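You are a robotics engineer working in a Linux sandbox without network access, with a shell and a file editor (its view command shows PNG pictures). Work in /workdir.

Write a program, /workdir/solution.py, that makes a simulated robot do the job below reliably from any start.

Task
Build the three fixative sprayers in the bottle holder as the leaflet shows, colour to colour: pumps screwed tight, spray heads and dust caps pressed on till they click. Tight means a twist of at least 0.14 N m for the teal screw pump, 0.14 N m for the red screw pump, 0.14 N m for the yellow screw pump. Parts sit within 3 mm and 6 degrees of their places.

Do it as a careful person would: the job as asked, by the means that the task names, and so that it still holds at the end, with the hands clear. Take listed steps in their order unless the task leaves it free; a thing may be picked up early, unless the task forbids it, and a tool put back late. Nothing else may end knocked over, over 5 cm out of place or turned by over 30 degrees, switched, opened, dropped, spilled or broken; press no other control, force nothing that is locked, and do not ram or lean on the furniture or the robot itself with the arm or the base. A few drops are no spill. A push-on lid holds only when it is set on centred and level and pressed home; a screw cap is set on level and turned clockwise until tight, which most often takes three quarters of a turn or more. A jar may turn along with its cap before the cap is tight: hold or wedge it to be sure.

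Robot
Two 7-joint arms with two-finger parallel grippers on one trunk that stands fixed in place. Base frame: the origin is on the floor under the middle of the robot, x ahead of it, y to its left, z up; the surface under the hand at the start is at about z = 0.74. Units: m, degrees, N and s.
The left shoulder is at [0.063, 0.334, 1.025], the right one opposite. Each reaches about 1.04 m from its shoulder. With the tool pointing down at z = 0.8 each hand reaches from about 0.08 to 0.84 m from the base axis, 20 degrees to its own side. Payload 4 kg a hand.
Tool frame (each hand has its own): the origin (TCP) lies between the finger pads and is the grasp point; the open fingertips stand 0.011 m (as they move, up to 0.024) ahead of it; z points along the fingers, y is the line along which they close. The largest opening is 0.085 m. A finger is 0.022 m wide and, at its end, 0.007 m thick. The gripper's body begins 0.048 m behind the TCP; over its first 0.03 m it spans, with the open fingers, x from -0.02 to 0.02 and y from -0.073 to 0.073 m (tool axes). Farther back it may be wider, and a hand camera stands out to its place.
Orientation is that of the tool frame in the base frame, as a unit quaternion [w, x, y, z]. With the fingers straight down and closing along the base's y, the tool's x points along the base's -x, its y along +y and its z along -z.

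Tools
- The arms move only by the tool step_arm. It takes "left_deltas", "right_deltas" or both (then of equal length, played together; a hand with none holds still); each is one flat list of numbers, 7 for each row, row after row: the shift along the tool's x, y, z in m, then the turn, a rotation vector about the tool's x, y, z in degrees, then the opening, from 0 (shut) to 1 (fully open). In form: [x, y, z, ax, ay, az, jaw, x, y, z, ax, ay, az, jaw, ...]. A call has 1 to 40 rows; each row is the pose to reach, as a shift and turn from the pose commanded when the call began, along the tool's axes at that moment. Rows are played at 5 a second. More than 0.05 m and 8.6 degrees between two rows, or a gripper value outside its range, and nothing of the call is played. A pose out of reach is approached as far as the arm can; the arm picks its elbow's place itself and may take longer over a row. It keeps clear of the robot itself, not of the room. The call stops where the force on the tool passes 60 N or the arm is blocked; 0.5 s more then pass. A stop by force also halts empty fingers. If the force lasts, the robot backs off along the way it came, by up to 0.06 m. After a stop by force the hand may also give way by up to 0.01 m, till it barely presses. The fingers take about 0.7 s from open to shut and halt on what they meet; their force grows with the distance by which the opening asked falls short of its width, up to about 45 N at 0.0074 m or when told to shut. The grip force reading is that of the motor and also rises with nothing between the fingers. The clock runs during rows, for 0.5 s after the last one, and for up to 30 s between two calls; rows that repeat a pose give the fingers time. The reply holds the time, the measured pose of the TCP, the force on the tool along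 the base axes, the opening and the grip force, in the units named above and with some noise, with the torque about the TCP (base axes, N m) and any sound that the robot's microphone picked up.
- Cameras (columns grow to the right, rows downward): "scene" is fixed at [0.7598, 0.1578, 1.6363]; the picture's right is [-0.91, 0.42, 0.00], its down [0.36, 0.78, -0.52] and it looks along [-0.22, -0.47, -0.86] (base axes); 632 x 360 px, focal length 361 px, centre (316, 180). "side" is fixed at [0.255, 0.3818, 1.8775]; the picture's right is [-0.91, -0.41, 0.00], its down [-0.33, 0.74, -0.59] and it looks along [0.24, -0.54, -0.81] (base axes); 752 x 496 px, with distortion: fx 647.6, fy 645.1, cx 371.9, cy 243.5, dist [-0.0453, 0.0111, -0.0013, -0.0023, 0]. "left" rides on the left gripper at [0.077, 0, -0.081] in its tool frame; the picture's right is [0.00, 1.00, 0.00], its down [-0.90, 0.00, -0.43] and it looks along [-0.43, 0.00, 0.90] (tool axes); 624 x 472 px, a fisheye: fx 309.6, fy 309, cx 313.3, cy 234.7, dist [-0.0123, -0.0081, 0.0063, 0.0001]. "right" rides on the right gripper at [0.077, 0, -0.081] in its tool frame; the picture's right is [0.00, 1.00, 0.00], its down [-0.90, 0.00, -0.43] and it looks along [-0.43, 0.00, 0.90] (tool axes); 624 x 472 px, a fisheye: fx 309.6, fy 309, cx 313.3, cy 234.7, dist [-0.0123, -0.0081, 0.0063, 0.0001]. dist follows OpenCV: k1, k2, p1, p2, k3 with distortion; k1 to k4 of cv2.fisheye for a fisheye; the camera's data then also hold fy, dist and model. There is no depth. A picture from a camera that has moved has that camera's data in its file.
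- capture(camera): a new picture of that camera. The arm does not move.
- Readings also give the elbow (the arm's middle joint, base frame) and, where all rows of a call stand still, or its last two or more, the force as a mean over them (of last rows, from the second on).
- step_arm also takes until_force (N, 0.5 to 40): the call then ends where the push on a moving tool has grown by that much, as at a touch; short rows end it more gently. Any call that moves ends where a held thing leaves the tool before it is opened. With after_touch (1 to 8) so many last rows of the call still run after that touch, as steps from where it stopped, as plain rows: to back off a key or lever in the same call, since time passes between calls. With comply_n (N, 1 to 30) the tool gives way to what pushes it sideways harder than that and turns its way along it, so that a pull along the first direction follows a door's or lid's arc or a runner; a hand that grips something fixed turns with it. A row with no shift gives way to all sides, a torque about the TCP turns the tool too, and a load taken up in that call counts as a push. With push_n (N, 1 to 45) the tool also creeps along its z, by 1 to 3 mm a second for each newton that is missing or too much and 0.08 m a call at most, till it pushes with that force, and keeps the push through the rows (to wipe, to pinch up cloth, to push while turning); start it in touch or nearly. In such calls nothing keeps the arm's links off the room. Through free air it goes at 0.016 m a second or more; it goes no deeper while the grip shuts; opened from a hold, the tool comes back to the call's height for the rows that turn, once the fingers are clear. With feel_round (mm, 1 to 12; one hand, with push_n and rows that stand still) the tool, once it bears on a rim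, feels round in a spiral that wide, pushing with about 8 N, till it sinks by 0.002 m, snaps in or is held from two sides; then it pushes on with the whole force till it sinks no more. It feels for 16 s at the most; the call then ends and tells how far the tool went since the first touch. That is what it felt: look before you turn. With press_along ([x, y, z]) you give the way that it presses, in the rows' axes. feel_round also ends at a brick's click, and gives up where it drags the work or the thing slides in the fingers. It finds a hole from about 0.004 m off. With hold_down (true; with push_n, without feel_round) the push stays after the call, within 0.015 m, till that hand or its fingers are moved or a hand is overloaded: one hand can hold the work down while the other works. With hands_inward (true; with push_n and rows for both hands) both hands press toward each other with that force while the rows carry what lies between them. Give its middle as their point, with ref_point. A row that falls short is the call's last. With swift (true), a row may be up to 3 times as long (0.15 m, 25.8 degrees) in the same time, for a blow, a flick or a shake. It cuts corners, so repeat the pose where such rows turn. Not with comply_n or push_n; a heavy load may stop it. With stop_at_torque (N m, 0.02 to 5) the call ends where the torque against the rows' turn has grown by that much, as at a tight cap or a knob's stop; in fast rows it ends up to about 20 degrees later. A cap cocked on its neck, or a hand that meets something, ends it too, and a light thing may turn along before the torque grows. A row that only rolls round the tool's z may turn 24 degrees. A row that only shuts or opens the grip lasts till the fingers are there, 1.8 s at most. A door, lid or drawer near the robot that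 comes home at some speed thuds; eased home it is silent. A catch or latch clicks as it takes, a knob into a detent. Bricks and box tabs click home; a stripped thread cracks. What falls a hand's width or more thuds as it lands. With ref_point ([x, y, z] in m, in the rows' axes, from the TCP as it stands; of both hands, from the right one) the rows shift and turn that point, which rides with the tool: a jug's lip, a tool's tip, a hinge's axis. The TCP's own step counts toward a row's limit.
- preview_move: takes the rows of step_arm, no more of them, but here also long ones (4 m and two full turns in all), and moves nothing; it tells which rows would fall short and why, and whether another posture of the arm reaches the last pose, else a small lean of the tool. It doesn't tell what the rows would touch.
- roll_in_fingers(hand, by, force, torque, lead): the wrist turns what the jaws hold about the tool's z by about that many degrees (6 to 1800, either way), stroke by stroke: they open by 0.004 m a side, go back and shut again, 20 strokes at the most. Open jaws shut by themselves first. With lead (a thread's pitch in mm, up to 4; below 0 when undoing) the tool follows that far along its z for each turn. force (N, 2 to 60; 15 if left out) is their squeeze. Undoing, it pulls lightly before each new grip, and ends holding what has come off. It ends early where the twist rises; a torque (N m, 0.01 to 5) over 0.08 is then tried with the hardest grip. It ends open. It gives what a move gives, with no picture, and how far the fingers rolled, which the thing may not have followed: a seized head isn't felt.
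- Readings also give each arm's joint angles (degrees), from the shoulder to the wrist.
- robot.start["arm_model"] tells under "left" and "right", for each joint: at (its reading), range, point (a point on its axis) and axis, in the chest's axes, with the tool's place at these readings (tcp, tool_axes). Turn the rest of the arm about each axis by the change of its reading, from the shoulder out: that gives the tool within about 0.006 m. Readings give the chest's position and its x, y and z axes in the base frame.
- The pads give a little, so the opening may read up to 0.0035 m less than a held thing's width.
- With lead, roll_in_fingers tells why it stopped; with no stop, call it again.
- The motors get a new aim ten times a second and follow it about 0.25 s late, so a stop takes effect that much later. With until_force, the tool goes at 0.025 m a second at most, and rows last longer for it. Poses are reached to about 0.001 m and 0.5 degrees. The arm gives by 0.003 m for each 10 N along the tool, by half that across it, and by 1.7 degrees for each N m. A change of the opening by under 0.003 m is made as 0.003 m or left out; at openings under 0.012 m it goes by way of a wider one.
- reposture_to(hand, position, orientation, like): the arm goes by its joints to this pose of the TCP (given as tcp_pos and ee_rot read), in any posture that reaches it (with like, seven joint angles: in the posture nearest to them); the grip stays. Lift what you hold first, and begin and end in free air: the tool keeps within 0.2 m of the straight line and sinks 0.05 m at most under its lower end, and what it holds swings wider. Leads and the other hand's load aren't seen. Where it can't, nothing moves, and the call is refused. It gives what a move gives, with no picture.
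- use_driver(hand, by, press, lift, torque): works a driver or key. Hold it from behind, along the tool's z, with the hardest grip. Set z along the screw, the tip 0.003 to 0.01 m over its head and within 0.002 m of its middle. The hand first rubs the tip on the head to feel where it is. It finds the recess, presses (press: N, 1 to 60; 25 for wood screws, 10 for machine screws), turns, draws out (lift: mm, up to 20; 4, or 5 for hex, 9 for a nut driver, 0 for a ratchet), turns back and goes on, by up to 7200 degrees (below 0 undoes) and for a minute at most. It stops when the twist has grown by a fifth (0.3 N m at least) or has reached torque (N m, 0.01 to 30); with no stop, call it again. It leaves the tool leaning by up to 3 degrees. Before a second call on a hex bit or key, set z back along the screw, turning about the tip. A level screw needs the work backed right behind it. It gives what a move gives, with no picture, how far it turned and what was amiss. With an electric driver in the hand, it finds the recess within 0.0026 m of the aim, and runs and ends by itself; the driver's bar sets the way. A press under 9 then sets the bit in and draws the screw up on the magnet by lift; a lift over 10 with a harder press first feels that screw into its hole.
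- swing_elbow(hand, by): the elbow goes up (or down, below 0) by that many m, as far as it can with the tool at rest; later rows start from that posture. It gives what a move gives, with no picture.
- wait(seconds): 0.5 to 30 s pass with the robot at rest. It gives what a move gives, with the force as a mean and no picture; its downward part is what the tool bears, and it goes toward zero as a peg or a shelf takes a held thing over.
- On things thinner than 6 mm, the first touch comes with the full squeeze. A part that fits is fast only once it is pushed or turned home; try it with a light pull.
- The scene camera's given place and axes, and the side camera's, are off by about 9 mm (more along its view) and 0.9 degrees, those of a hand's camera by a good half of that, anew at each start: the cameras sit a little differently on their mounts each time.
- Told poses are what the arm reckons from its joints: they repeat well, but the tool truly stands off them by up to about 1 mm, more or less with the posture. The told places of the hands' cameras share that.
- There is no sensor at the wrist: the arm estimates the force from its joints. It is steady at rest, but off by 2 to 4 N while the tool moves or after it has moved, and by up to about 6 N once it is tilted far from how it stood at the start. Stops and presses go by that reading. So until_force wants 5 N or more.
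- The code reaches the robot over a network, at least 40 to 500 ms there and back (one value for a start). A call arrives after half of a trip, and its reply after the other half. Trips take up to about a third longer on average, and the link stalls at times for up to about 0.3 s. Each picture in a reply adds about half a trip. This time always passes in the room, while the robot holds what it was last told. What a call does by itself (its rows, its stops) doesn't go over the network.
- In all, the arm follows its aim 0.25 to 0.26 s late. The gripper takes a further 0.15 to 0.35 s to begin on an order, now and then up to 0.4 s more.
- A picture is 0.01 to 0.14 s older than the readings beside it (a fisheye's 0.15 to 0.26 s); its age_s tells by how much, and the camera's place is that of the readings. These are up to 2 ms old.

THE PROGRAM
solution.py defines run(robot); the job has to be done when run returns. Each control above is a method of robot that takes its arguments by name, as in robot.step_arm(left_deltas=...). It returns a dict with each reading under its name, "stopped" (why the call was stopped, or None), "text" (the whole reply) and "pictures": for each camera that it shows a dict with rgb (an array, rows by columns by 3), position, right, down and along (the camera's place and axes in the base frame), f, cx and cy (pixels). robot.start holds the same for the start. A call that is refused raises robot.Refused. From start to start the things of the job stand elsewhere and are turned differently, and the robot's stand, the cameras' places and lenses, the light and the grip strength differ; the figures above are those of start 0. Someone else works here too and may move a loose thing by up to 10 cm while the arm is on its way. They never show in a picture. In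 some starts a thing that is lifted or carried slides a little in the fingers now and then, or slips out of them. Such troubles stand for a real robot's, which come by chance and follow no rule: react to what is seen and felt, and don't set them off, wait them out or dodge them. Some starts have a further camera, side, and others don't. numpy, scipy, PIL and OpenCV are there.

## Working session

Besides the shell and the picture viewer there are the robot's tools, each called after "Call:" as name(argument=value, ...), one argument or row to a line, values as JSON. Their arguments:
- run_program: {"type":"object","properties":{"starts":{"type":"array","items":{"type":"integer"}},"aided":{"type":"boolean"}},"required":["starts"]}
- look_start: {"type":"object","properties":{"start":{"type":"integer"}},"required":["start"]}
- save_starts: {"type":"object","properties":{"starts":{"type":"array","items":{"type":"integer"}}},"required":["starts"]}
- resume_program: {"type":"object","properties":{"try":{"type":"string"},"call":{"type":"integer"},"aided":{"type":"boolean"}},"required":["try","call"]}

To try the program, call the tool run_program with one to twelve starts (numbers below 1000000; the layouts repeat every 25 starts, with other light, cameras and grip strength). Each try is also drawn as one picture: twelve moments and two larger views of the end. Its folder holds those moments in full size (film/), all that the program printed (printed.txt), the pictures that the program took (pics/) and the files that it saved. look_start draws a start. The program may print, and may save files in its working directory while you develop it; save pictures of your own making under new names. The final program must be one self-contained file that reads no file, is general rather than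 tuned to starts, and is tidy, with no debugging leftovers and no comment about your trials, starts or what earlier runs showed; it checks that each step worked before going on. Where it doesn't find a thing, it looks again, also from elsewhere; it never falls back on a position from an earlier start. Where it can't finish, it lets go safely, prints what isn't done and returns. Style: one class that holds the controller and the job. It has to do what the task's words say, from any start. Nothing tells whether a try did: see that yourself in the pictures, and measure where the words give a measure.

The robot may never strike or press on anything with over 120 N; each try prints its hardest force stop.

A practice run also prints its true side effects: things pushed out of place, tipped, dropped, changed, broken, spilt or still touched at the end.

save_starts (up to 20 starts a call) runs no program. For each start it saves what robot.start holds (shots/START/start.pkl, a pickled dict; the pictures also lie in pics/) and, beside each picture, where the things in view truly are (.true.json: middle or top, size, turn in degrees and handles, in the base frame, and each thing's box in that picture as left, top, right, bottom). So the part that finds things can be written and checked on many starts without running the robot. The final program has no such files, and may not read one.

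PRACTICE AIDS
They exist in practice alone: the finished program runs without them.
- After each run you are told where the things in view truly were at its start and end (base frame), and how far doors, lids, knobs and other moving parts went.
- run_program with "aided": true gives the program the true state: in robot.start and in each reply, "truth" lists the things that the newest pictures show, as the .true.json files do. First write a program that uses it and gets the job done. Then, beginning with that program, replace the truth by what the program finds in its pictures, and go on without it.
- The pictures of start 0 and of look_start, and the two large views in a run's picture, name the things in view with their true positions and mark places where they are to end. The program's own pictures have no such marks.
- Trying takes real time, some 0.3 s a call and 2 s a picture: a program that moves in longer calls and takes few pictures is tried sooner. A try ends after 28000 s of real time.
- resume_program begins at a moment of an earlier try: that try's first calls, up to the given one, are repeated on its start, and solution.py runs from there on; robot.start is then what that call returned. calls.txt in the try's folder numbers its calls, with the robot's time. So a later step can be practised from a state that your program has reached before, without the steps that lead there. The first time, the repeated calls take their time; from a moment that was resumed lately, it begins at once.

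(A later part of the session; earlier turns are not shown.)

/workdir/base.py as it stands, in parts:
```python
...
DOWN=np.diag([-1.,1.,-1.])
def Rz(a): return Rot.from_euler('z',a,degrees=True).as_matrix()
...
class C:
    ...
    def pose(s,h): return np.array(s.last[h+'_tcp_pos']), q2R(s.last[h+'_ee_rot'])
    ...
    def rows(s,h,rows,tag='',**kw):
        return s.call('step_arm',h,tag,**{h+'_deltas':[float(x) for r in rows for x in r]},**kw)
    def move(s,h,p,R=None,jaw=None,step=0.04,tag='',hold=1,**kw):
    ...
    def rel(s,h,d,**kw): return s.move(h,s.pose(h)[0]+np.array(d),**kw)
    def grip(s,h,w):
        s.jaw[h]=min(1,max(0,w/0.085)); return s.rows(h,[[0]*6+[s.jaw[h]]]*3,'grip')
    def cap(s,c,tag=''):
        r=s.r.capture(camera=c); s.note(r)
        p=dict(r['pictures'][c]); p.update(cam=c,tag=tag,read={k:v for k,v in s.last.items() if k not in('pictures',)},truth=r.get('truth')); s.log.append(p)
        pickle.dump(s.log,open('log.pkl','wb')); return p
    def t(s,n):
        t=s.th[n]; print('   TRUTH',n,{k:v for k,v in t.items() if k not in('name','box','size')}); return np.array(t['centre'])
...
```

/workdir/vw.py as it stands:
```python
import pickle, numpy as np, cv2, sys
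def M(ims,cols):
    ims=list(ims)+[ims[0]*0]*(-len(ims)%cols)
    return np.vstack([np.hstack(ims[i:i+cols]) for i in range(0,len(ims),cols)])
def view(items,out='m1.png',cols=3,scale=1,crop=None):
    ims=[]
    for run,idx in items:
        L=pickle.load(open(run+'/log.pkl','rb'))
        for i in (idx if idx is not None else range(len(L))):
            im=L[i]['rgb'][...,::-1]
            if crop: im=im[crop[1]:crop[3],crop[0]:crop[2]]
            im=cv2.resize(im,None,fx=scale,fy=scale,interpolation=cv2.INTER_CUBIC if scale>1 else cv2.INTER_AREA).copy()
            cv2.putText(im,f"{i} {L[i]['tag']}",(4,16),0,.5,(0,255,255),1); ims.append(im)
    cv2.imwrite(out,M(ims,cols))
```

```bash
cd /workdir; cut -c1-220 runs/015_start4/printed.txt | head -50; python -c "
from vw import *
view([('runs/015_start4',[0,2,4,8,9,10,11,12,13,15,21,22])],cols=4,scale=1.4,crop=(170,150,460,472))"
```

```text
 r 261.8 [0.6006, -0.2543, 0.9071] F [-1.0, 0.1, -1.9] T [0.04, -0.11, 0.03] w 0.0147 49.8 q [30, 43, 41, 78, -29, 69, -46] stopped in row 1 (right hand): the force on the tool changed by as much as was asked; the comman
   TRUTH teal spray head {'centre': [0.601, -0.254, 0.886], 'yaw': -159.0, 'tilt': 0, 'foot_top_z': [0.878, 0.894]}
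   TRUTH teal screw pump {'centre': [0.6, -0.254, 0.824], 'yaw': 29.0, 'tilt': 0, 'foot_top_z': [0.767, 0.88]}
push10 r 264.4 [0.6016, -0.2543, 0.9067] F [-2.4, -0.5, 9.1] T [0.03, -0.15, 0.02] w 0.0147 50.0 q [30, 43, 41, 79, -29, 69, -46] None []
      [0.602, -0.254, 0.885] 0 [0.601, -0.254, 0.823]
push15 r 267.1 [0.6022, -0.2542, 0.9061] F [-3.8, -1.0, 15.3] T [0.12, -0.11, 0.04] w 0.0147 49.6 q [30, 43, 41, 79, -29, 68, -46] None []
      [0.602, -0.254, 0.885] 0 [0.601, -0.254, 0.823]
push20 r 269.7 [0.6026, -0.254, 0.9023] F [-3.4, -1.6, 16.1] T [0.18, -0.18, 0.09] w 0.0147 49.6 q [30, 43, 41, 79, -29, 68, -46] None ['heard: snap']
      [0.603, -0.254, 0.881] 1 [0.602, -0.254, 0.824]
push25 r 272.3 [0.6029, -0.2543, 0.9014] F [-4.1, -1.4, 25.5] T [0.04, -0.07, 0.07] w 0.0147 50.0 q [30, 43, 41, 79, -29, 67, -46] None []
      [0.603, -0.254, 0.88] 1 [0.602, -0.254, 0.824]
push30 r 275.0 [0.6038, -0.2543, 0.8998] F [-5.0, -1.0, 29.4] T [-0.06, 0.01, 0.11] w 0.0147 50.1 q [30, 43, 41, 79, -29, 67, -46] None []
      [0.603, -0.254, 0.88] 1 [0.602, -0.254, 0.824]
push35 r 277.6 [0.6037, -0.2544, 0.8949] F [-5.4, -2.2, 35.1] T [0.06, 0.03, 0.12] w 0.0145 49.3 q [30, 43, 40, 80, -30, 66, -46] None []
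      [0.604, -0.254, 0.88] 1 [0.602, -0.254, 0.824]
push40 r 280.3 [0.6038, -0.2545, 0.8947] F [-6.7, -2.2, 39.9] T [0.02, 0.12, 0.14] w 0.0145 49.6 q [30, 43, 40, 80, -30, 66, -46] None []
      [0.604, -0.254, 0.88] 1 [0.602, -0.254, 0.824]
push45 r 282.9 [0.6042, -0.2545, 0.8947] F [-7.9, -2.4, 44.9] T [0.0, 0.2, 0.12] w 0.0147 49.9 q [30, 43, 40, 80, -30, 66, -46] None []
      [0.604, -0.254, 0.88] 1 [0.602, -0.254, 0.824]
grip r 285.8 [0.6049, -0.2549, 0.8951] F [-0.5, -0.3, 0.2] T [0.04, -0.09, 0.01] w 0.0504 0.0 q [30, 43, 40, 80, -29, 66, -46] None []
 r 287.1 [0.6022, -0.2534, 0.9658] F [-1.5, -1.1, -1.1] T [0.18, -0.24, -0.12] w 0.0504 0.1 q [30, 40, 42, 72, -26, 77, -49] None []
   TRUTH teal spray head {'centre': [0.599, -0.254, 0.88], 'yaw': -165.0, 'tilt': 3, 'foot_top_z': [0.872, 0.888]}
   TRUTH teal dust cap {'centre': [0.517, -0.413, 0.754], 'yaw': 53.0, 'tilt': 0, 'foot_top_z': [0.74, 0.769]}
 r 289.5 [0.5169, -0.4133, 0.9796] F [-0.7, -1.0, -0.1] T [0.3, -0.1, 0.06] w 0.0456 0.0 q [9, 26, 30, 89, -14, 69, 23] None []
 r 291.3 [0.517, -0.4143, 0.7997] F [-2.8, -1.3, -1.0] T [0.24, -0.48, 0.03] w 0.0456 0.1 q [6, 40, 24, 102, -23, 42, 31] None []
 r 292.2 [0.5169, -0.4124, 0.7776] F [-1.5, -0.3, 0.2] T [0.1, -0.34, 0.19] w 0.0456 0.1 q [4, 43, 23, 103, -24, 39, 32] None []
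grip r 294.2 [0.5172, -0.4126, 0.7777] F [-1.3, -0.5, -0.1] T [0.15, -0.28, 0.17] w 0.0244 49.7 q [4, 43, 23, 103, -24, 39, 32] None []
   TRUTH teal dust cap {'centre': [0.517, -0.413, 0.755], 'yaw': 53.0, 'tilt': 0, 'foot_top_z': [0.74, 0.769]}
 r 296.9 [0.5169, -0.4139, 0.9788] F [-0.4, -2.0, -1.1] T [0.32, -0.13, 0.17] w 0.0244 49.8 q [10, 26, 30, 89, -14, 69, 23] None []
   TRUTH teal screw pump {'centre': [0.6, -0.254, 0.823], 'yaw': 28.0, 'tilt': 0, 'foot_top_z': [0.767, 0.879]}
 r 299.5 [0.6002, -0.2552, 0.9808] F [-1.8, -1.6, -2.1] T [0.14, -0.42, 0.03] w 0.0244 49.5 q [22, 36, 26, 70, -16, 77, 4] None []
 r 300.7 [0.5997, -0.2538, 0.9322] F [-1.4, -1.7, 0.5] T [0.36, -0.31, 0.1] w 0.0244 49.3 q [23, 39, 27, 76, -18, 70, 5] None []
 r 301.6 [0.5997, -0.2539, 0.9323] F [-1.5, -1.7, 0.6] T [0.37, -0.34, 0.12] w 0.0244 49.7 q [23, 39, 27, 76, -18, 70, 6] None []
   TRUTH teal dust cap {'centre': [0.6, -0.254, 0.909], 'yaw': 52.0, 'tilt': 0, 'foot_top_z': [0.895, 0.924]}
 r 303.9 [0.5995, -0.2542, 0.902] F [-0.8, -0.3, 0.2] T [-0.02, -0.16, 0.01] w 0.0244 49.4 q [22, 40, 26, 78, -18, 66, 6] stopped in row 2 (right hand): the force on the tool changed by as much as was asked; the commande
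   TRUTH teal dust cap {'centre': [0.6, -0.254, 0.879], 'yaw': 52.0, 'tilt': 0, 'foot_top_z': [0.864, 0.893]}
push10 r 306.5 [0.6015, -0.254, 0.9017] F [-3.3, -1.0, 11.3] T [-0.07, -0.19, -0.04] w 0.0244 50.2 q [22, 40, 26, 78, -18, 65, 6] None []
      [0.602, -0.254, 0.879] 0 [0.601, -0.254, 0.824]
push15 r 309.1 [0.6012, -0.2539, 0.9009] F [-4.2, -1.3, 15.4] T [-0.01, -0.24, -0.03] w 0.0244 50.0 q [22, 40, 26, 78, -18, 65, 6] None ['heard: snap']
      [0.601, -0.254, 0.878] 0 [0.601, -0.254, 0.823]
push20 r 311.8 [0.6026, -0.2541, 0.9006] F [-4.2, -0.9, 19.7] T [-0.03, -0.22, -0.04] w 0.0244 50.1 q [22, 40, 26, 78, -18, 65, 6] None []
      [0.603, -0.254, 0.878] 1 [0.602, -0.254, 0.824]
push25 r 314.4 [0.6027, -0.254, 0.9005] F [-4.9, -1.3, 25.6] T [-0.05, -0.27, -0.05] w 0.0244 49.5 q [22, 40, 26, 79, -18, 64, 6] None []
      [0.603, -0.254, 0.878] 2 [0.602, -0.254, 0.824]
push30 r 317.1 [0.6036, -0.2539, 0.8986] F [-6.0, -2.1, 29.8] T [0.0, -0.26, 0.0] w 0.0239 50.1 q [22, 40, 26, 79, -19, 64, 6] None []
      [0.603, -0.254, 0.878] 2 [0.602, -0.254, 0.824]
push35 r 319.7 [0.6044, -0.2537, 0.8957] F [-7.5, -3.2, 34.2] T [0.12, -0.41, 0.06] w 0.0239 49.3 q [22, 41, 26, 79, -19, 63, 6] None []
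      [0.604, -0.254, 0.878] 2 [0.602, -0.254, 0.824]
push40 r 322.3 [0.605, -0.2537, 0.8902] F [-6.4, -2.3, 39.0] T [0.12, -0.17, 0.18] w 0.0239 49.9 q [22, 41, 26, 80, -19, 62, 6] None []
      [0.603, -0.254, 0.878] 2 [0.602, -0.254, 0.824]
```

View /workdir/m1.png

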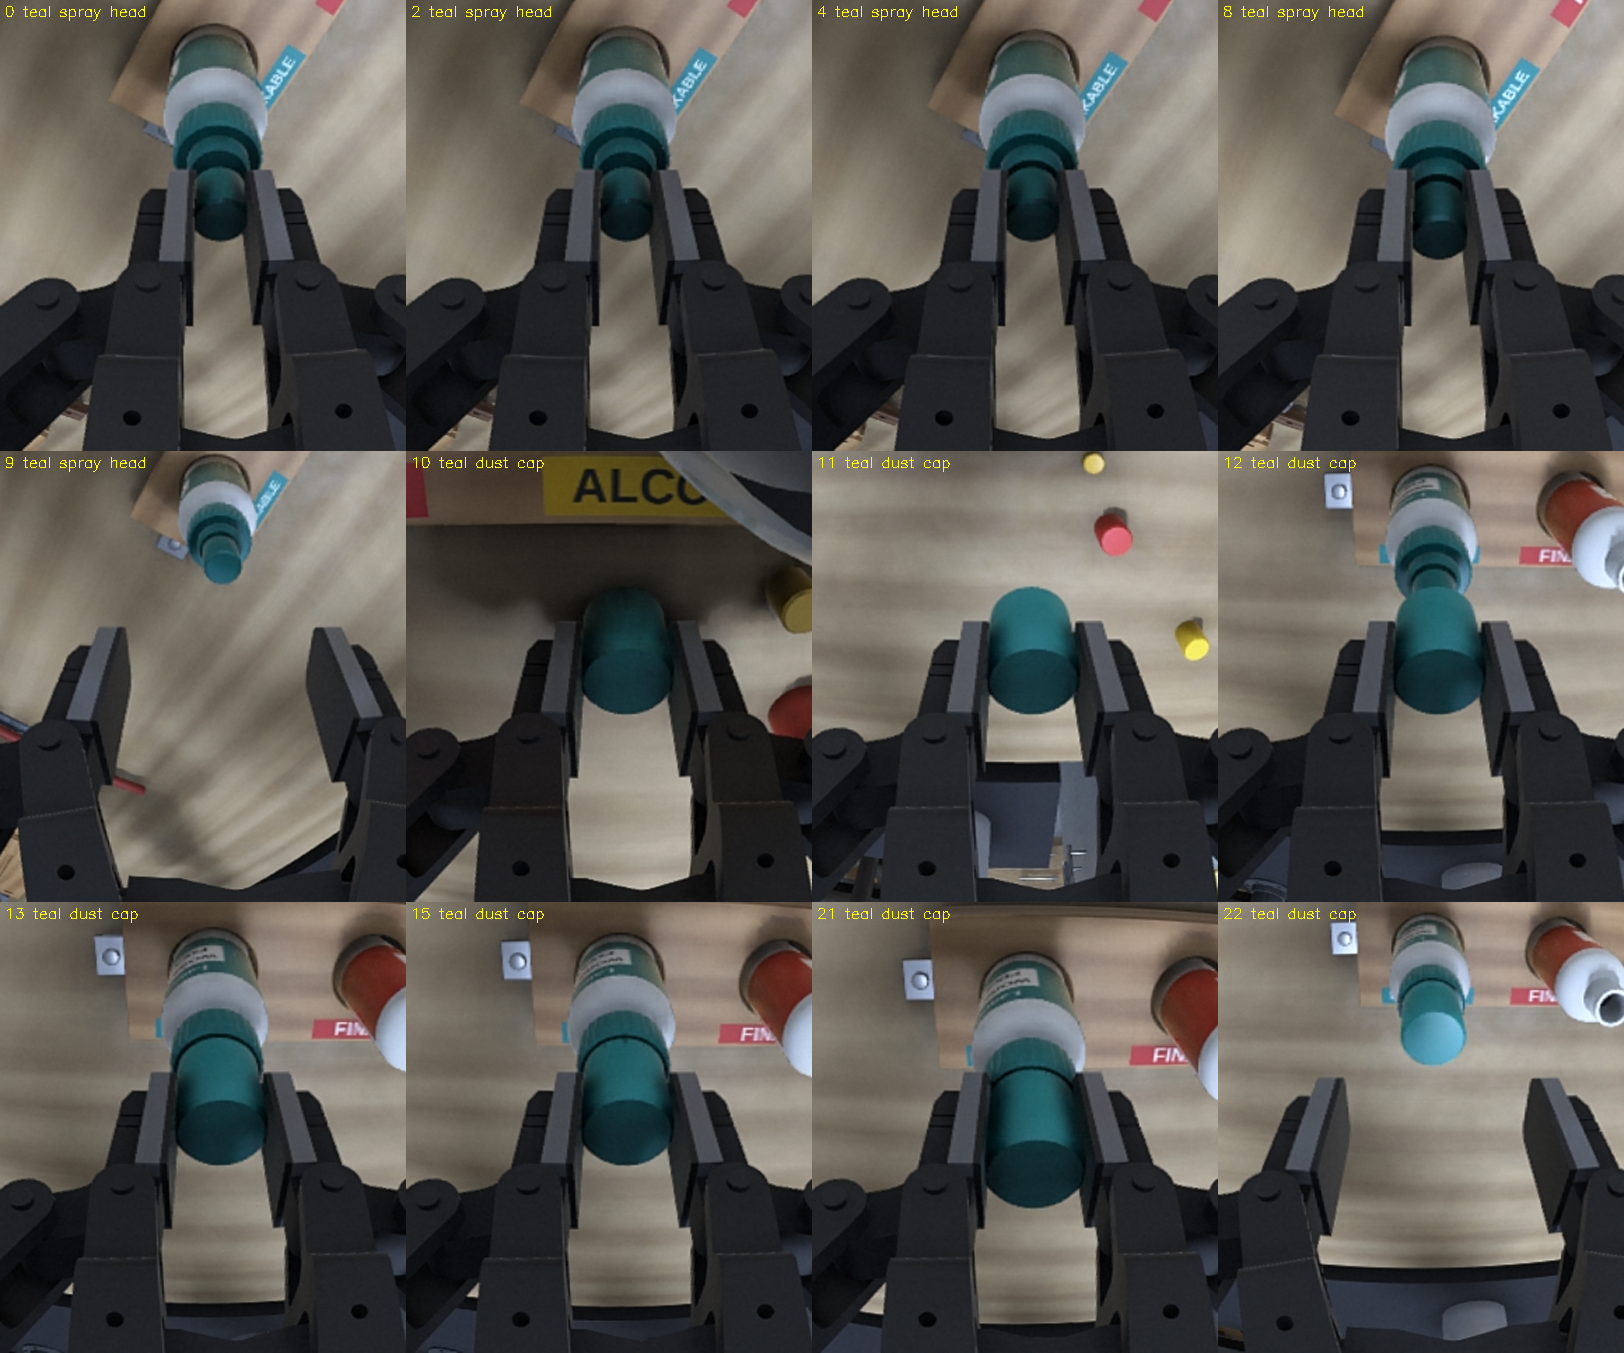

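```bash
cd /workdir; cp base.py solution.py; cat >> solution.py <<'E'
def run(robot):
    c=C(robot); h='right'; c.jaw[h]=0.0; c.jaw['left']=0.7
    pu='teal screw pump'; n='teal spray head'
    def trial(n,offs,ztouch):
        R=c.pose(h)[1]
        for off in offs:
            c.cap(h,n); S=c.t(pu)[:2]; H=c.t(n); p=c.pose(h)[0]
            d=S+[0,off*1e-3]-H[:2]
            print('OFF',off)
            z=p[2]+ztouch-H[2]
            c.move(h,[*(p[:2]+d),z+0.004],R); c.move(h,[*(p[:2]+d),z+0.004],R);c.cap(h,n); c.t(n)
            c.move(h,[*(p[:2]+d),z-0.01],R,until_force=5); c.cap(h,n); c.t(n); c.t(pu)
            ok=False
            for f in (12,24):
                L=c.rows(h,[[0,0,0,0,0,0,0]]*10,'push%d'%f,push_n=f); c.cap(h,n); print('     ',c.th[n]['centre'],c.th[n]['tilt'],c.th[pu]['centre'],c.th[pu]['tilt'])
                if 'snap' in L['text']: ok=True; break
            if ok: break
            c.rel(h,[0,0,0.03]); c.move(h,[*(p[:2]+d),z+0.012],R)
    trial(n,(4,3,2,1.5,1),0.887)
    c.grip(h,0.05); c.rel(h,[0,0,0.10]); c.cap(h,n); c.t(n)
    n='teal dust cap'; w=0.025
    p=c.t(n); R=Rz(180)@DOWN
    c.move(h,[p[0],p[1],0.98],R,jaw=(w+0.02)/0.085); c.move(h,[p[0],p[1],0.80],R); c.move(h,[p[0],p[1],0.777],R)
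    c.grip(h,0); c.cap(h,n); c.t(n); dz=c.pose(h)[0][2]-0.74
    c.move(h,[p[0],p[1],0.98],R); c.cap(h,n); S=c.t(pu)[:2]
    c.move(h,[*S,0.98],R); c.move(h,[*S,0.895+dz],R); c.move(h,[*S,0.895+dz],R); c.cap(h,n); c.t(n)
    trial(n,(3.5,2.5,2,1.5,1),0.885)
    c.grip(h,0.05); c.rel(h,[0,0,0.10]); c.cap(h,n); c.t(n)
E
```

```text
(no output)
```

Call:
resume_program(
  try="014_start4",
  call=184,
  aided=true,
)

```text
start 4: the program ran to its end; ended at 342 s after 87 calls; force stops 0; side effects: none; picture: runs/016_start4/film.png
truly, at the start (base frame, m): small teal bottle middle [0.487, -0.008, 0.796], turned 8.0 degrees; small red bottle middle [0.67, -0.014, 0.796], turned 56.0 degrees; small yellow bottle middle [0.543, -0.075, 0.796], turned 111.0 degrees; teal screw pump middle [0.461, -0.346, 0.753], turned -116.0 degrees; teal spray head middle [0.691, -0.254, 0.748], turned -159.0 degrees; teal dust cap middle [0.517, -0.413, 0.754], turned 53.0 degrees; red screw pump middle [0.647, -0.479, 0.753], turned 117.0 degrees; red spray head middle [0.722, -0.303, 0.748], turned -37.0 degrees; red dust cap middle [0.475, -0.482, 0.754], turned 29.0 degrees; yellow screw pump middle [0.76, -0.648, 0.753], turned -6.0 degrees; yellow spray head middle [0.529, -0.464, 0.748], turned -105.0 degrees; yellow dust cap middle [0.376, -0.566, 0.754], turned 21.0 degrees; red hand rest stick middle [0.634, 0.071, 0.758], turned 0.0 degrees; pump stand middle [0.63, -0.608, 0.786], turned 0.0 degrees; dust trough middle [0.634, 0.128, 0.763], turned 0.0 degrees; grey batten rest middle [0.635, 0.16, 0.749], turned -90.0 degrees
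truly, at the end (base frame, m): small teal bottle middle [0.599, -0.255, 0.804], turned 150.0 degrees; small red bottle middle [0.599, -0.34, 0.804], turned 26.0 degrees; small yellow bottle middle [0.599, -0.425, 0.804], turned 72.0 degrees; teal screw pump middle [0.599, -0.255, 0.823], turned 32.0 degrees; teal spray head middle [0.598, -0.254, 0.881], turned -169.0 degrees; teal dust cap middle [0.599, -0.255, 0.878], turned 49.0 degrees; red screw pump middle [0.647, -0.479, 0.753], turned 117.0 degrees; red spray head middle [0.722, -0.303, 0.748], turned -37.0 degrees; red dust cap middle [0.475, -0.482, 0.754], turned 29.0 degrees; yellow screw pump middle [0.76, -0.648, 0.753], turned -6.0 degrees; yellow spray head middle [0.529, -0.464, 0.748], turned -105.0 degrees; yellow dust cap middle [0.376, -0.566, 0.754], turned 21.0 degrees; red hand rest stick middle [0.634, 0.071, 0.758], turned 0.0 degrees; dust trough middle [0.635, 0.128, 0.763], turned 0.0 degrees; grey batten rest middle [0.634, 0.16, 0.749], turned -90.0 degrees; top rail middle [0.634, 0.188, 0.759], turned 0.0 degrees
2.0, -1.1] T [0.39, -0.28, 0.14] w 0.0244 49.7 q [21, 36, 25, 70, -15, 77, 3] None []
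 r 328.4 [0.5997, -0.255, 0.9331] F [-1.2, -1.0, -0.7] T [0.06, -0.27, 0.08] w 0.0244 49.3 q [22, 38, 26, 76, -17, 70, 5] None []
 r 329.4 [0.5997, -0.2553, 0.9316] F [-1.4, -0.7, -0.3] T [0.05, -0.31, 0.09] w 0.0244 49.8 q [22, 38, 26, 76, -17, 70, 5] None []
   TRUTH teal dust cap {'centre': [0.6, -0.255, 0.909], 'yaw': 52.0, 'tilt': 0, 'foot_top_z': [0.894, 0.923]}
   TRUTH teal screw pump {'centre': [0.6, -0.255, 0.823], 'yaw': 33.0, 'tilt': 0, 'foot_top_z': [0.767, 0.879]}
   TRUTH teal dust cap {'centre': [0.6, -0.255, 0.909], 'yaw': 52.0, 'tilt': 0, 'foot_top_z': [0.894, 0.923]}
OFF 3.5
 r 330.5 [0.5996, -0.2521, 0.9111] F [-1.9, -2.1, -0.3] T [0.41, -0.37, 0.07] w 0.0244 50.2 q [22, 40, 25, 78, -17, 67, 5] None []
 r 331.4 [0.5998, -0.2513, 0.9121] F [-1.5, -2.5, -0.7] T [0.47, -0.32, 0.04] w 0.0244 49.8 q [22, 40, 25, 77, -17, 67, 5] None []
   TRUTH teal dust cap {'centre': [0.6, -0.251, 0.889], 'yaw': 52.0, 'tilt': 0, 'foot_top_z': [0.875, 0.904]}
 r 332.7 [0.6001, -0.2525, 0.908] F [-0.8, -1.7, -0.6] T [0.36, -0.18, 0.02] w 0.0244 49.7 q [22, 40, 25, 78, -17, 66, 5] stopped in row 1 (right hand): the force on the tool changed by as much as was asked; the commanded pose now lies on the row's line, as far along as the tool got ["stopped in row 1 (right hand): the force on the tool changed by as much as was asked; the commanded pose now lies on the row's line, as far along as the tool got"]
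   TRUTH teal dust cap {'centre': [0.6, -0.253, 0.885], 'yaw': 52.0, 'tilt': 0, 'foot_top_z': [0.87, 0.899]}
   TRUTH teal screw pump {'centre': [0.601, -0.255, 0.824], 'yaw': 33.0, 'tilt': 1, 'foot_top_z': [0.767, 0.88]}
push12 r 335.4 [0.6012, -0.2527, 0.9042] F [-2.5, -2.7, 9.0] T [0.13, -0.31, 0.12] w 0.0244 49.6 q [22, 40, 25, 78, -17, 65, 5] None []
      [0.602, -0.253, 0.881] 1 [0.601, -0.254, 0.824] 1
push24 r 338.0 [0.6031, -0.2527, 0.9003] F [-3.8, -2.7, 22.6] T [0.04, -0.47, 0.12] w 0.0244 49.7 q [22, 40, 25, 79, -18, 64, 5] None ['heard: snap']
      [0.603, -0.253, 0.878] 3 [0.601, -0.254, 0.824] 2
grip r 340.1 [0.604, -0.253, 0.9001] F [-2.0, -1.6, -1.2] T [0.23, -0.45, 0.05] w 0.05 0.0 q [22, 40, 25, 79, -17, 64, 5] None []
 r 341.5 [0.6018, -0.2522, 0.9839] F [-2.4, -0.3, -1.2] T [0.14, -0.41, -0.02] w 0.05 0.2 q [21, 36, 25, 70, -15, 77, 3] None []
   TRUTH teal dust cap {'centre': [0.599, -0.255, 0.878], 'yaw': 49.0, 'tilt': 0, 'foot_top_z': [0.863, 0.892]}
```

```bash
cd /workdir; cut -c1-150 runs/016_start4/printed.txt | head -75
```

```text
   TRUTH teal screw pump {'centre': [0.6, -0.254, 0.823], 'yaw': 29.0, 'tilt': 0, 'foot_top_z': [0.767, 0.879]}
   TRUTH teal spray head {'centre': [0.6, -0.254, 0.904], 'yaw': -159.0, 'tilt': 0, 'foot_top_z': [0.896, 0.912]}
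OFF 4
 r 261.1 [0.6005, -0.2502, 0.9111] F [-0.7, -1.8, -0.1] T [0.26, -0.16, 0.0] w 0.0147 50.1 q [31, 43, 42, 78, -29, 70, -47] None []
 r 262.0 [0.6009, -0.2502, 0.9127] F [-0.7, -1.2, -0.9] T [0.17, -0.12, -0.05] w 0.0147 50.0 q [31, 42, 42, 78, -28, 70, -47] None []
   TRUTH teal spray head {'centre': [0.601, -0.25, 0.891], 'yaw': -159.0, 'tilt': 0, 'foot_top_z': [0.883, 0.899]}
 r 263.2 [0.6003, -0.25, 0.9089] F [-1.6, -0.8, -0.7] T [0.08, -0.34, 0.01] w 0.0147 50.1 q [31, 43, 42, 78, -28, 69, -47] stopped in row 1 (right han
   TRUTH teal spray head {'centre': [0.6, -0.25, 0.887], 'yaw': -159.0, 'tilt': 1, 'foot_top_z': [0.879, 0.896]}
   TRUTH teal screw pump {'centre': [0.6, -0.254, 0.823], 'yaw': 29.0, 'tilt': 0, 'foot_top_z': [0.767, 0.879]}
push12 r 265.9 [0.6015, -0.2502, 0.909] F [-3.6, -0.8, 13.4] T [-0.01, -0.11, -0.03] w 0.0147 50.6 q [31, 43, 41, 78, -29, 69, -47] None []
      [0.601, -0.25, 0.888] 1 [0.601, -0.254, 0.823] 1
push24 r 268.5 [0.6022, -0.2511, 0.9026] F [-2.9, -2.9, 23.3] T [0.25, 0.06, 0.01] w 0.0147 49.3 q [30, 43, 41, 79, -29, 67, -46] None []
      [0.602, -0.251, 0.883] 20 [0.602, -0.254, 0.824] 2
 r 269.5 [0.6005, -0.2502, 0.9177] F [-0.7, -0.6, -1.2] T [0.15, -0.16, -0.03] w 0.0147 49.6 q [30, 42, 41, 78, -28, 70, -48] None []
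 r 270.5 [0.6, -0.2504, 0.9196] F [-0.8, -0.4, -2.1] T [0.07, -0.26, -0.1] w 0.0147 49.9 q [30, 42, 41, 78, -28, 71, -48] None []
   TRUTH teal screw pump {'centre': [0.6, -0.254, 0.841], 'yaw': 30.0, 'tilt': 2, 'foot_top_z': [0.784, 0.898]}
   TRUTH teal spray head {'centre': [0.6, -0.25, 0.9], 'yaw': -168.0, 'tilt': 20, 'foot_top_z': [0.89, 0.911]}
OFF 3
 r 271.5 [0.6001, -0.251, 0.9108] F [-1.9, -0.8, -1.4] T [0.16, -0.25, 0.11] w 0.0147 49.7 q [31, 42, 41, 79, -28, 69, -47] None []
 r 272.4 [0.6001, -0.2516, 0.9109] F [-1.0, 0.1, -1.0] T [0.02, -0.19, 0.19] w 0.0147 49.9 q [30, 42, 41, 79, -28, 69, -47] None []
   TRUTH teal spray head {'centre': [0.6, -0.252, 0.892], 'yaw': -168.0, 'tilt': 20, 'foot_top_z': [0.881, 0.902]}
 r 273.9 [0.6006, -0.2515, 0.9029] F [-0.8, -0.8, -0.3] T [0.11, -0.1, 0.06] w 0.0147 49.5 q [30, 43, 40, 79, -28, 68, -47] stopped in row 2 (right ha
   TRUTH teal spray head {'centre': [0.601, -0.252, 0.884], 'yaw': -168.0, 'tilt': 20, 'foot_top_z': [0.873, 0.894]}
   TRUTH teal screw pump {'centre': [0.601, -0.254, 0.824], 'yaw': 30.0, 'tilt': 1, 'foot_top_z': [0.767, 0.88]}
push12 r 276.5 [0.6017, -0.2508, 0.9028] F [-2.5, -1.3, 11.2] T [0.07, -0.09, 0.06] w 0.0147 49.6 q [30, 43, 40, 79, -29, 68, -47] None []
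      [0.602, -0.251, 0.884] 20 [0.601, -0.254, 0.824] 2
push24 r 279.1 [0.6035, -0.2511, 0.9028] F [-3.2, -0.8, 23.4] T [0.04, 0.02, 0.04] w 0.0147 50.1 q [30, 43, 40, 79, -29, 67, -47] None []
      [0.604, -0.251, 0.884] 20 [0.603, -0.254, 0.824] 3
 r 280.2 [0.6006, -0.2514, 0.9167] F [-0.9, -0.5, -2.5] T [0.14, -0.2, 0.0] w 0.0147 49.6 q [30, 42, 40, 78, -28, 70, -48] None []
 r 281.1 [0.6006, -0.2513, 0.9184] F [-0.8, -0.5, -2.9] T [0.13, -0.21, -0.08] w 0.0147 49.7 q [30, 42, 41, 78, -28, 70, -48] None []
   TRUTH teal screw pump {'centre': [0.601, -0.255, 0.84], 'yaw': 30.0, 'tilt': 2, 'foot_top_z': [0.783, 0.896]}
   TRUTH teal spray head {'centre': [0.601, -0.252, 0.899], 'yaw': -169.0, 'tilt': 20, 'foot_top_z': [0.889, 0.91]}
OFF 2
 r 282.2 [0.6003, -0.2521, 0.9105] F [-0.2, -0.8, -2.5] T [0.2, -0.07, 0.14] w 0.0147 49.4 q [30, 42, 40, 78, -28, 69, -48] None []
 r 283.1 [0.6002, -0.2519, 0.9106] F [-0.4, -0.8, -2.2] T [0.13, -0.12, 0.18] w 0.0147 49.5 q [30, 42, 40, 79, -27, 68, -47] None []
   TRUTH teal spray head {'centre': [0.6, -0.252, 0.891], 'yaw': -168.0, 'tilt': 20, 'foot_top_z': [0.881, 0.902]}
 r 284.5 [0.601, -0.2519, 0.9025] F [-1.7, -0.5, -0.9] T [0.13, -0.2, 0.11] w 0.0147 49.6 q [30, 43, 40, 79, -28, 67, -47] stopped in row 2 (right han
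   TRUTH teal spray head {'centre': [0.601, -0.252, 0.883], 'yaw': -168.0, 'tilt': 20, 'foot_top_z': [0.873, 0.894]}
   TRUTH teal screw pump {'centre': [0.601, -0.255, 0.824], 'yaw': 30.0, 'tilt': 1, 'foot_top_z': [0.767, 0.88]}
push12 r 287.2 [0.6021, -0.2523, 0.9027] F [-3.7, -0.2, 11.6] T [0.08, -0.24, 0.04] w 0.0147 50.1 q [30, 42, 40, 80, -28, 67, -47] None []
      [0.602, -0.253, 0.884] 20 [0.602, -0.255, 0.824] 2
push24 r 289.8 [0.6036, -0.2527, 0.9026] F [-4.1, -0.8, 23.2] T [0.06, -0.19, 0.06] w 0.0147 49.3 q [30, 42, 40, 80, -28, 66, -47] None []
      [0.604, -0.253, 0.884] 20 [0.603, -0.255, 0.824] 2
 r 290.8 [0.6014, -0.2518, 0.9163] F [-1.2, -1.3, -2.3] T [0.23, -0.23, -0.08] w 0.0147 49.7 q [30, 42, 40, 78, -27, 69, -48] None []
 r 291.8 [0.6008, -0.2527, 0.9189] F [-1.1, -1.0, -2.1] T [0.16, -0.32, -0.03] w 0.0147 49.6 q [30, 42, 40, 77, -27, 70, -48] None []
   TRUTH teal screw pump {'centre': [0.6, -0.256, 0.84], 'yaw': 30.0, 'tilt': 2, 'foot_top_z': [0.783, 0.897]}
   TRUTH teal spray head {'centre': [0.601, -0.253, 0.9], 'yaw': -169.0, 'tilt': 20, 'foot_top_z': [0.889, 0.91]}
OFF 1.5
 r 292.8 [0.5993, -0.2538, 0.9092] F [-0.7, -0.5, -2.3] T [0.07, -0.22, 0.16] w 0.0147 49.8 q [30, 42, 40, 79, -27, 68, -48] None []
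 r 293.8 [0.6002, -0.2539, 0.9101] F [-0.9, -2.0, -2.5] T [0.25, -0.29, 0.06] w 0.0147 49.8 q [30, 42, 40, 78, -27, 69, -47] None []
   TRUTH teal spray head {'centre': [0.6, -0.254, 0.891], 'yaw': -168.0, 'tilt': 20, 'foot_top_z': [0.88, 0.902]}
 r 295.1 [0.6005, -0.2547, 0.9027] F [-1.6, -1.9, 0.5] T [0.34, -0.33, 0.12] w 0.0147 49.7 q [29, 42, 39, 79, -27, 68, -47] stopped in row 2 (right ha
   TRUTH teal spray head {'centre': [0.6, -0.255, 0.883], 'yaw': -168.0, 'tilt': 20, 'foot_top_z': [0.873, 0.894]}
   TRUTH teal screw pump {'centre': [0.601, -0.256, 0.824], 'yaw': 30.0, 'tilt': 1, 'foot_top_z': [0.767, 0.88]}
push12 r 297.7 [0.6012, -0.2539, 0.9025] F [-3.7, -1.7, 11.5] T [0.31, -0.4, 0.06] w 0.0147 49.9 q [29, 42, 39, 79, -27, 67, -47] None []
      [0.601, -0.254, 0.883] 20 [0.601, -0.256, 0.824] 1
push24 r 300.4 [0.6023, -0.2539, 0.9028] F [-5.4, -1.5, 22.6] T [0.19, -0.33, 0.07] w 0.0147 49.5 q [29, 42, 39, 79, -28, 67, -47] None []
      [0.603, -0.254, 0.883] 20 [0.602, -0.256, 0.824] 2
 r 301.4 [0.6009, -0.2545, 0.9169] F [-1.1, -1.8, -1.7] T [0.26, -0.23, 0.03] w 0.0147 50.2 q [29, 42, 39, 78, -26, 70, -48] None []
 r 302.4 [0.5998, -0.2544, 0.9182] F [-1.0, -2.3, -2.0] T [0.4, -0.19, 0.05] w 0.0147 50.1 q [29, 41, 39, 78, -26, 70, -48] None []
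   TRUTH teal screw pump {'centre': [0.6, -0.256, 0.839], 'yaw': 31.0, 'tilt': 1, 'foot_top_z': [0.783, 0.896]}
   TRUTH teal spray head {'centre': [0.6, -0.255, 0.899], 'yaw': -168.0, 'tilt': 20, 'foot_top_z': [0.888, 0.91]}
OFF 1
 r 303.4 [0.5998, -0.2541, 0.9104] F [-1.2, -1.6, -2.1] T [0.17, -0.23, 0.25] w 0.0147 49.9 q [29, 42, 39, 78, -27, 69, -48] None []
 r 304.4 [0.5996, -0.2546, 0.91] F [-1.6, -0.9, -2.2] T [0.15, -0.31, 0.13] w 0.0147 49.8 q [29, 42, 39, 79, -27, 68, -48] None []
   TRUTH teal spray head {'centre': [0.6, -0.254, 0.892], 'yaw': -168.0, 'tilt': 20, 'foot_top_z': [0.881, 0.902]}
 r 305.8 [0.6005, -0.2537, 0.9025] F [-2.3, -1.2, -0.9] T [0.34, -0.38, 0.24] w 0.0147 50.2 q [29, 42, 39, 79, -27, 67, -48] stopped in row 2 (right h
   TRUTH teal spray head {'centre': [0.601, -0.254, 0.883], 'yaw': -168.0, 'tilt': 20, 'foot_top_z': [0.873, 0.894]}
   TRUTH teal screw pump {'centre': [0.601, -0.256, 0.823], 'yaw': 30.0, 'tilt': 1, 'foot_top_z': [0.767, 0.88]}
push12 r 308.4 [0.6015, -0.2533, 0.9026] F [-3.6, -0.5, 11.6] T [0.27, -0.27, 0.22] w 0.0147 49.5 q [29, 42, 39, 80, -27, 67, -47] None []
      [0.602, -0.254, 0.883] 20 [0.602, -0.255, 0.824] 1
push24 r 311.0 [0.6031, -0.2534, 0.9025] F [-5.7, -0.5, 23.5] T [0.17, -0.23, 0.18] w 0.0147 50.2 q [29, 42, 38, 80, -27, 66, -47] None []
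      [0.604, -0.253, 0.884] 20 [0.603, -0.255, 0.824] 2
 r 312.1 [0.6006, -0.2539, 0.9162] F [-0.7, -1.2, -1.5] T [0.19, -0.17, 0.01] w 0.0147 49.9 q [29, 41, 39, 78, -26, 69, -48] None []
 r 313.0 [0.6005, -0.255, 0.9193] F [-0.7, -1.1, -1.5] T [0.3, -0.17, -0.07] w 0.0147 50.0 q [29, 41, 39, 78, -26, 69, -48] None []
```

```bash
cd /workdir; cut -c1-150 runs/016_start4/printed.txt | sed -n 76,84p; sed -i 's/trial(n,(4,3,2,1.5,1),0.887)/trial(n,(2,),0.887)/; s/trial(n,(3.5,2.5,2,1.5,1),0.885)/trial(n,(-2,),0.885)/' solution.py
```

```text
grip r 314.8 [0.6004, -0.2549, 0.919] F [-0.4, -1.6, -0.5] T [0.29, -0.11, -0.07] w 0.0504 0.1 q [29, 41, 39, 78, -26, 69, -48] None []
 r 316.1 [0.6002, -0.2546, 1.019] F [-1.6, -0.8, -0.5] T [0.1, -0.27, 0.11] w 0.0504 0.1 q [28, 36, 40, 66, -22, 84, -52] None []
   TRUTH teal spray head {'centre': [0.598, -0.253, 0.883], 'yaw': -166.0, 'tilt': 19, 'foot_top_z': [0.872, 0.894]}
   TRUTH teal dust cap {'centre': [0.517, -0.413, 0.754], 'yaw': 53.0, 'tilt': 0, 'foot_top_z': [0.74, 0.769]}
 r 318.6 [0.5172, -0.4128, 0.9805] F [0.1, -0.9, -0.2] T [0.23, -0.05, -0.01] w 0.0451 0.0 q [8, 26, 28, 88, -13, 70, 22] None []
 r 320.3 [0.5178, -0.4133, 0.7992] F [-1.1, -1.3, -1.0] T [0.29, -0.25, -0.01] w 0.0451 0.2 q [4, 40, 22, 102, -22, 42, 30] None []
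 r 321.3 [0.5168, -0.4132, 0.7772] F [-1.9, -1.2, -0.6] T [0.24, -0.38, 0.15] w 0.0451 0.1 q [3, 42, 21, 103, -23, 39, 31] None []
grip r 323.2 [0.517, -0.4131, 0.7774] F [-1.9, -1.3, -0.4] T [0.26, -0.36, 0.14] w 0.0244 50.1 q [3, 42, 21, 103, -23, 39, 31] None []
   TRUTH teal dust cap {'centre': [0.517, -0.414, 0.755], 'yaw': 53.0, 'tilt': 0, 'foot_top_z': [0.74, 0.769]}
```

Call:
resume_program(
  try="014_start4",
  call=184,
  aided=true,
)

```text
start 4: the program ran to its end; ended at 296 s after 35 calls; force stops 0; side effects: none; picture: runs/017_start4/film.png
truly, at the start (base frame, m): small teal bottle middle [0.487, -0.008, 0.796], turned 8.0 degrees; small red bottle middle [0.67, -0.014, 0.796], turned 56.0 degrees; small yellow bottle middle [0.543, -0.075, 0.796], turned 111.0 degrees; teal screw pump middle [0.461, -0.346, 0.753], turned -116.0 degrees; teal spray head middle [0.691, -0.254, 0.748], turned -159.0 degrees; teal dust cap middle [0.517, -0.413, 0.754], turned 53.0 degrees; red screw pump middle [0.647, -0.479, 0.753], turned 117.0 degrees; red spray head middle [0.722, -0.303, 0.748], turned -37.0 degrees; red dust cap middle [0.475, -0.482, 0.754], turned 29.0 degrees; yellow screw pump middle [0.76, -0.648, 0.753], turned -6.0 degrees; yellow spray head middle [0.529, -0.464, 0.748], turned -105.0 degrees; yellow dust cap middle [0.376, -0.566, 0.754], turned 21.0 degrees; red hand rest stick middle [0.634, 0.071, 0.758], turned 0.0 degrees; pump stand middle [0.63, -0.608, 0.786], turned 0.0 degrees; dust trough middle [0.634, 0.128, 0.763], turned 0.0 degrees; grey batten rest middle [0.635, 0.16, 0.749], turned -90.0 degrees
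truly, at the end (base frame, m): small teal bottle middle [0.599, -0.255, 0.804], turned 146.0 degrees; small red bottle middle [0.599, -0.34, 0.804], turned 26.0 degrees; small yellow bottle middle [0.599, -0.425, 0.804], turned 72.0 degrees; teal screw pump middle [0.599, -0.255, 0.823], turned 29.0 degrees; teal spray head middle [0.599, -0.255, 0.88], turned -160.0 degrees; teal dust cap middle [0.599, -0.255, 0.878], turned 53.0 degrees; red screw pump middle [0.647, -0.479, 0.753], turned 117.0 degrees; red spray head middle [0.722, -0.303, 0.748], turned -37.0 degrees; red dust cap middle [0.475, -0.482, 0.754], turned 29.0 degrees; yellow screw pump middle [0.76, -0.648, 0.753], turned -6.0 degrees; yellow spray head middle [0.529, -0.464, 0.748], turned -105.0 degrees; yellow dust cap middle [0.376, -0.566, 0.754], turned 21.0 degrees; red hand rest stick middle [0.634, 0.071, 0.758], turned 0.0 degrees; dust trough middle [0.635, 0.128, 0.763], turned 0.0 degrees; grey batten rest middle [0.634, 0.16, 0.749], turned -90.0 degrees; top rail middle [0.634, 0.188, 0.759], turned 0.0 degrees
69, 24] None []
   TRUTH teal screw pump {'centre': [0.599, -0.255, 0.823], 'yaw': 29.0, 'tilt': 0, 'foot_top_z': [0.767, 0.879]}
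 r 284.5 [0.6001, -0.2548, 0.9803] F [-1.7, -0.4, -1.6] T [0.12, -0.39, -0.05] w 0.0244 49.5 q [23, 36, 28, 70, -17, 77, 4] None []
 r 285.7 [0.5987, -0.2554, 0.9321] F [-1.3, -1.4, -1.2] T [0.29, -0.24, -0.02] w 0.0244 50.1 q [23, 38, 27, 76, -18, 70, 5] None []
 r 286.6 [0.599, -0.2547, 0.9321] F [-0.7, -1.6, -1.3] T [0.31, -0.17, -0.04] w 0.0244 49.9 q [23, 38, 27, 76, -18, 70, 5] None []
   TRUTH teal dust cap {'centre': [0.599, -0.255, 0.909], 'yaw': 53.0, 'tilt': 0, 'foot_top_z': [0.895, 0.924]}
   TRUTH teal screw pump {'centre': [0.599, -0.255, 0.823], 'yaw': 29.0, 'tilt': 0, 'foot_top_z': [0.767, 0.879]}
   TRUTH teal dust cap {'centre': [0.599, -0.255, 0.909], 'yaw': 53.0, 'tilt': 0, 'foot_top_z': [0.895, 0.924]}
OFF -2
 r 287.9 [0.5993, -0.2568, 0.9117] F [-1.4, -1.7, -0.8] T [0.25, -0.25, 0.02] w 0.0244 49.3 q [22, 40, 27, 78, -18, 67, 6] None []
 r 288.8 [0.5994, -0.2567, 0.9119] F [-1.4, -1.6, -0.8] T [0.24, -0.26, 0.01] w 0.0244 49.6 q [22, 40, 27, 78, -18, 67, 6] None []
   TRUTH teal dust cap {'centre': [0.599, -0.257, 0.889], 'yaw': 53.0, 'tilt': 0, 'foot_top_z': [0.875, 0.904]}
 r 290.3 [0.5987, -0.256, 0.9017] F [-1.5, -1.0, -1.7] T [0.27, -0.37, 0.04] w 0.0244 49.6 q [22, 40, 26, 79, -18, 65, 6] stopped in row 2 (right hand): the force on the tool changed by as much as was asked; the commanded pose now lies on the row's line, as far along as the tool got ["stopped in row 2 (right hand): the force on the tool changed by as much as was asked; the commanded pose now lies on the row's line, as far along as the tool got"]
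   TRUTH teal dust cap {'centre': [0.598, -0.256, 0.879], 'yaw': 53.0, 'tilt': 0, 'foot_top_z': [0.865, 0.894]}
   TRUTH teal screw pump {'centre': [0.598, -0.255, 0.823], 'yaw': 29.0, 'tilt': 1, 'foot_top_z': [0.767, 0.88]}
push12 r 292.9 [0.5998, -0.2549, 0.9003] F [-3.9, -0.1, 11.1] T [0.37, -0.24, -0.01] w 0.0244 49.3 q [22, 40, 26, 79, -18, 65, 6] None ['heard: snap']
      [0.599, -0.255, 0.878] 0 [0.599, -0.255, 0.823] 0
grip r 294.9 [0.6006, -0.2548, 0.9005] F [-1.8, -1.9, -2.1] T [0.39, -0.4, 0.0] w 0.0504 0.0 q [22, 40, 26, 79, -18, 65, 6] None []
 r 296.3 [0.5982, -0.2557, 0.9927] F [-0.5, -1.6, -0.8] T [0.24, -0.04, 0.03] w 0.0504 0.1 q [22, 35, 27, 70, -15, 78, 3] None []
   TRUTH teal dust cap {'centre': [0.599, -0.255, 0.878], 'yaw': 53.0, 'tilt': 0, 'foot_top_z': [0.863, 0.892]}
```

```bash
cd /workdir; grep -v "^ r" runs/017_start4/printed.txt | sed -e "s/ w 0.*\] None/ /" | cut -c1-150 | head -16; python -c "
from vw import *
view([('runs/005_start4',list(range(12,20)))],cols=3,scale=1)"
```

```text
   TRUTH teal screw pump {'centre': [0.6, -0.254, 0.823], 'yaw': 29.0, 'tilt': 0, 'foot_top_z': [0.767, 0.879]}
   TRUTH teal spray head {'centre': [0.6, -0.254, 0.904], 'yaw': -159.0, 'tilt': 0, 'foot_top_z': [0.896, 0.912]}
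OFF 2
   TRUTH teal spray head {'centre': [0.601, -0.252, 0.89], 'yaw': -159.0, 'tilt': 0, 'foot_top_z': [0.882, 0.898]}
   TRUTH teal spray head {'centre': [0.602, -0.252, 0.886], 'yaw': -159.0, 'tilt': 0, 'foot_top_z': [0.878, 0.894]}
   TRUTH teal screw pump {'centre': [0.601, -0.253, 0.824], 'yaw': 29.0, 'tilt': 1, 'foot_top_z': [0.767, 0.88]}
push12 r 265.9 [0.6032, -0.2531, 0.9066] F [-3.0, -2.1, 12.9] T [0.18, -0.24, 0.0]  []
      [0.603, -0.253, 0.885] 1 [0.602, -0.254, 0.824] 2
push24 r 268.6 [0.6043, -0.2529, 0.9019] F [-5.2, -2.1, 23.6] T [0.24, -0.18, 0.16]  ['heard: snap']
      [0.604, -0.253, 0.88] 1 [0.602, -0.254, 0.824] 2
grip r 270.9 [0.6043, -0.2531, 0.9017] F [-1.1, -1.6, 0.8] T [0.26, -0.24, 0.07]  []
   TRUTH teal spray head {'centre': [0.599, -0.255, 0.88], 'yaw': -160.0, 'tilt': 3, 'foot_top_z': [0.871, 0.888]}
   TRUTH teal dust cap {'centre': [0.517, -0.413, 0.754], 'yaw': 53.0, 'tilt': 0, 'foot_top_z': [0.74, 0.769]}
grip r 279.5 [0.5177, -0.4127, 0.7771] F [-0.7, -0.8, -0.8] T [0.12, -0.14, 0.17]  []
   TRUTH teal dust cap {'centre': [0.517, -0.413, 0.755], 'yaw': 53.0, 'tilt': 0, 'foot_top_z': [0.74, 0.769]}
   TRUTH teal screw pump {'centre': [0.599, -0.255, 0.823], 'yaw': 29.0, 'tilt': 0, 'foot_top_z': [0.767, 0.879]}
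```

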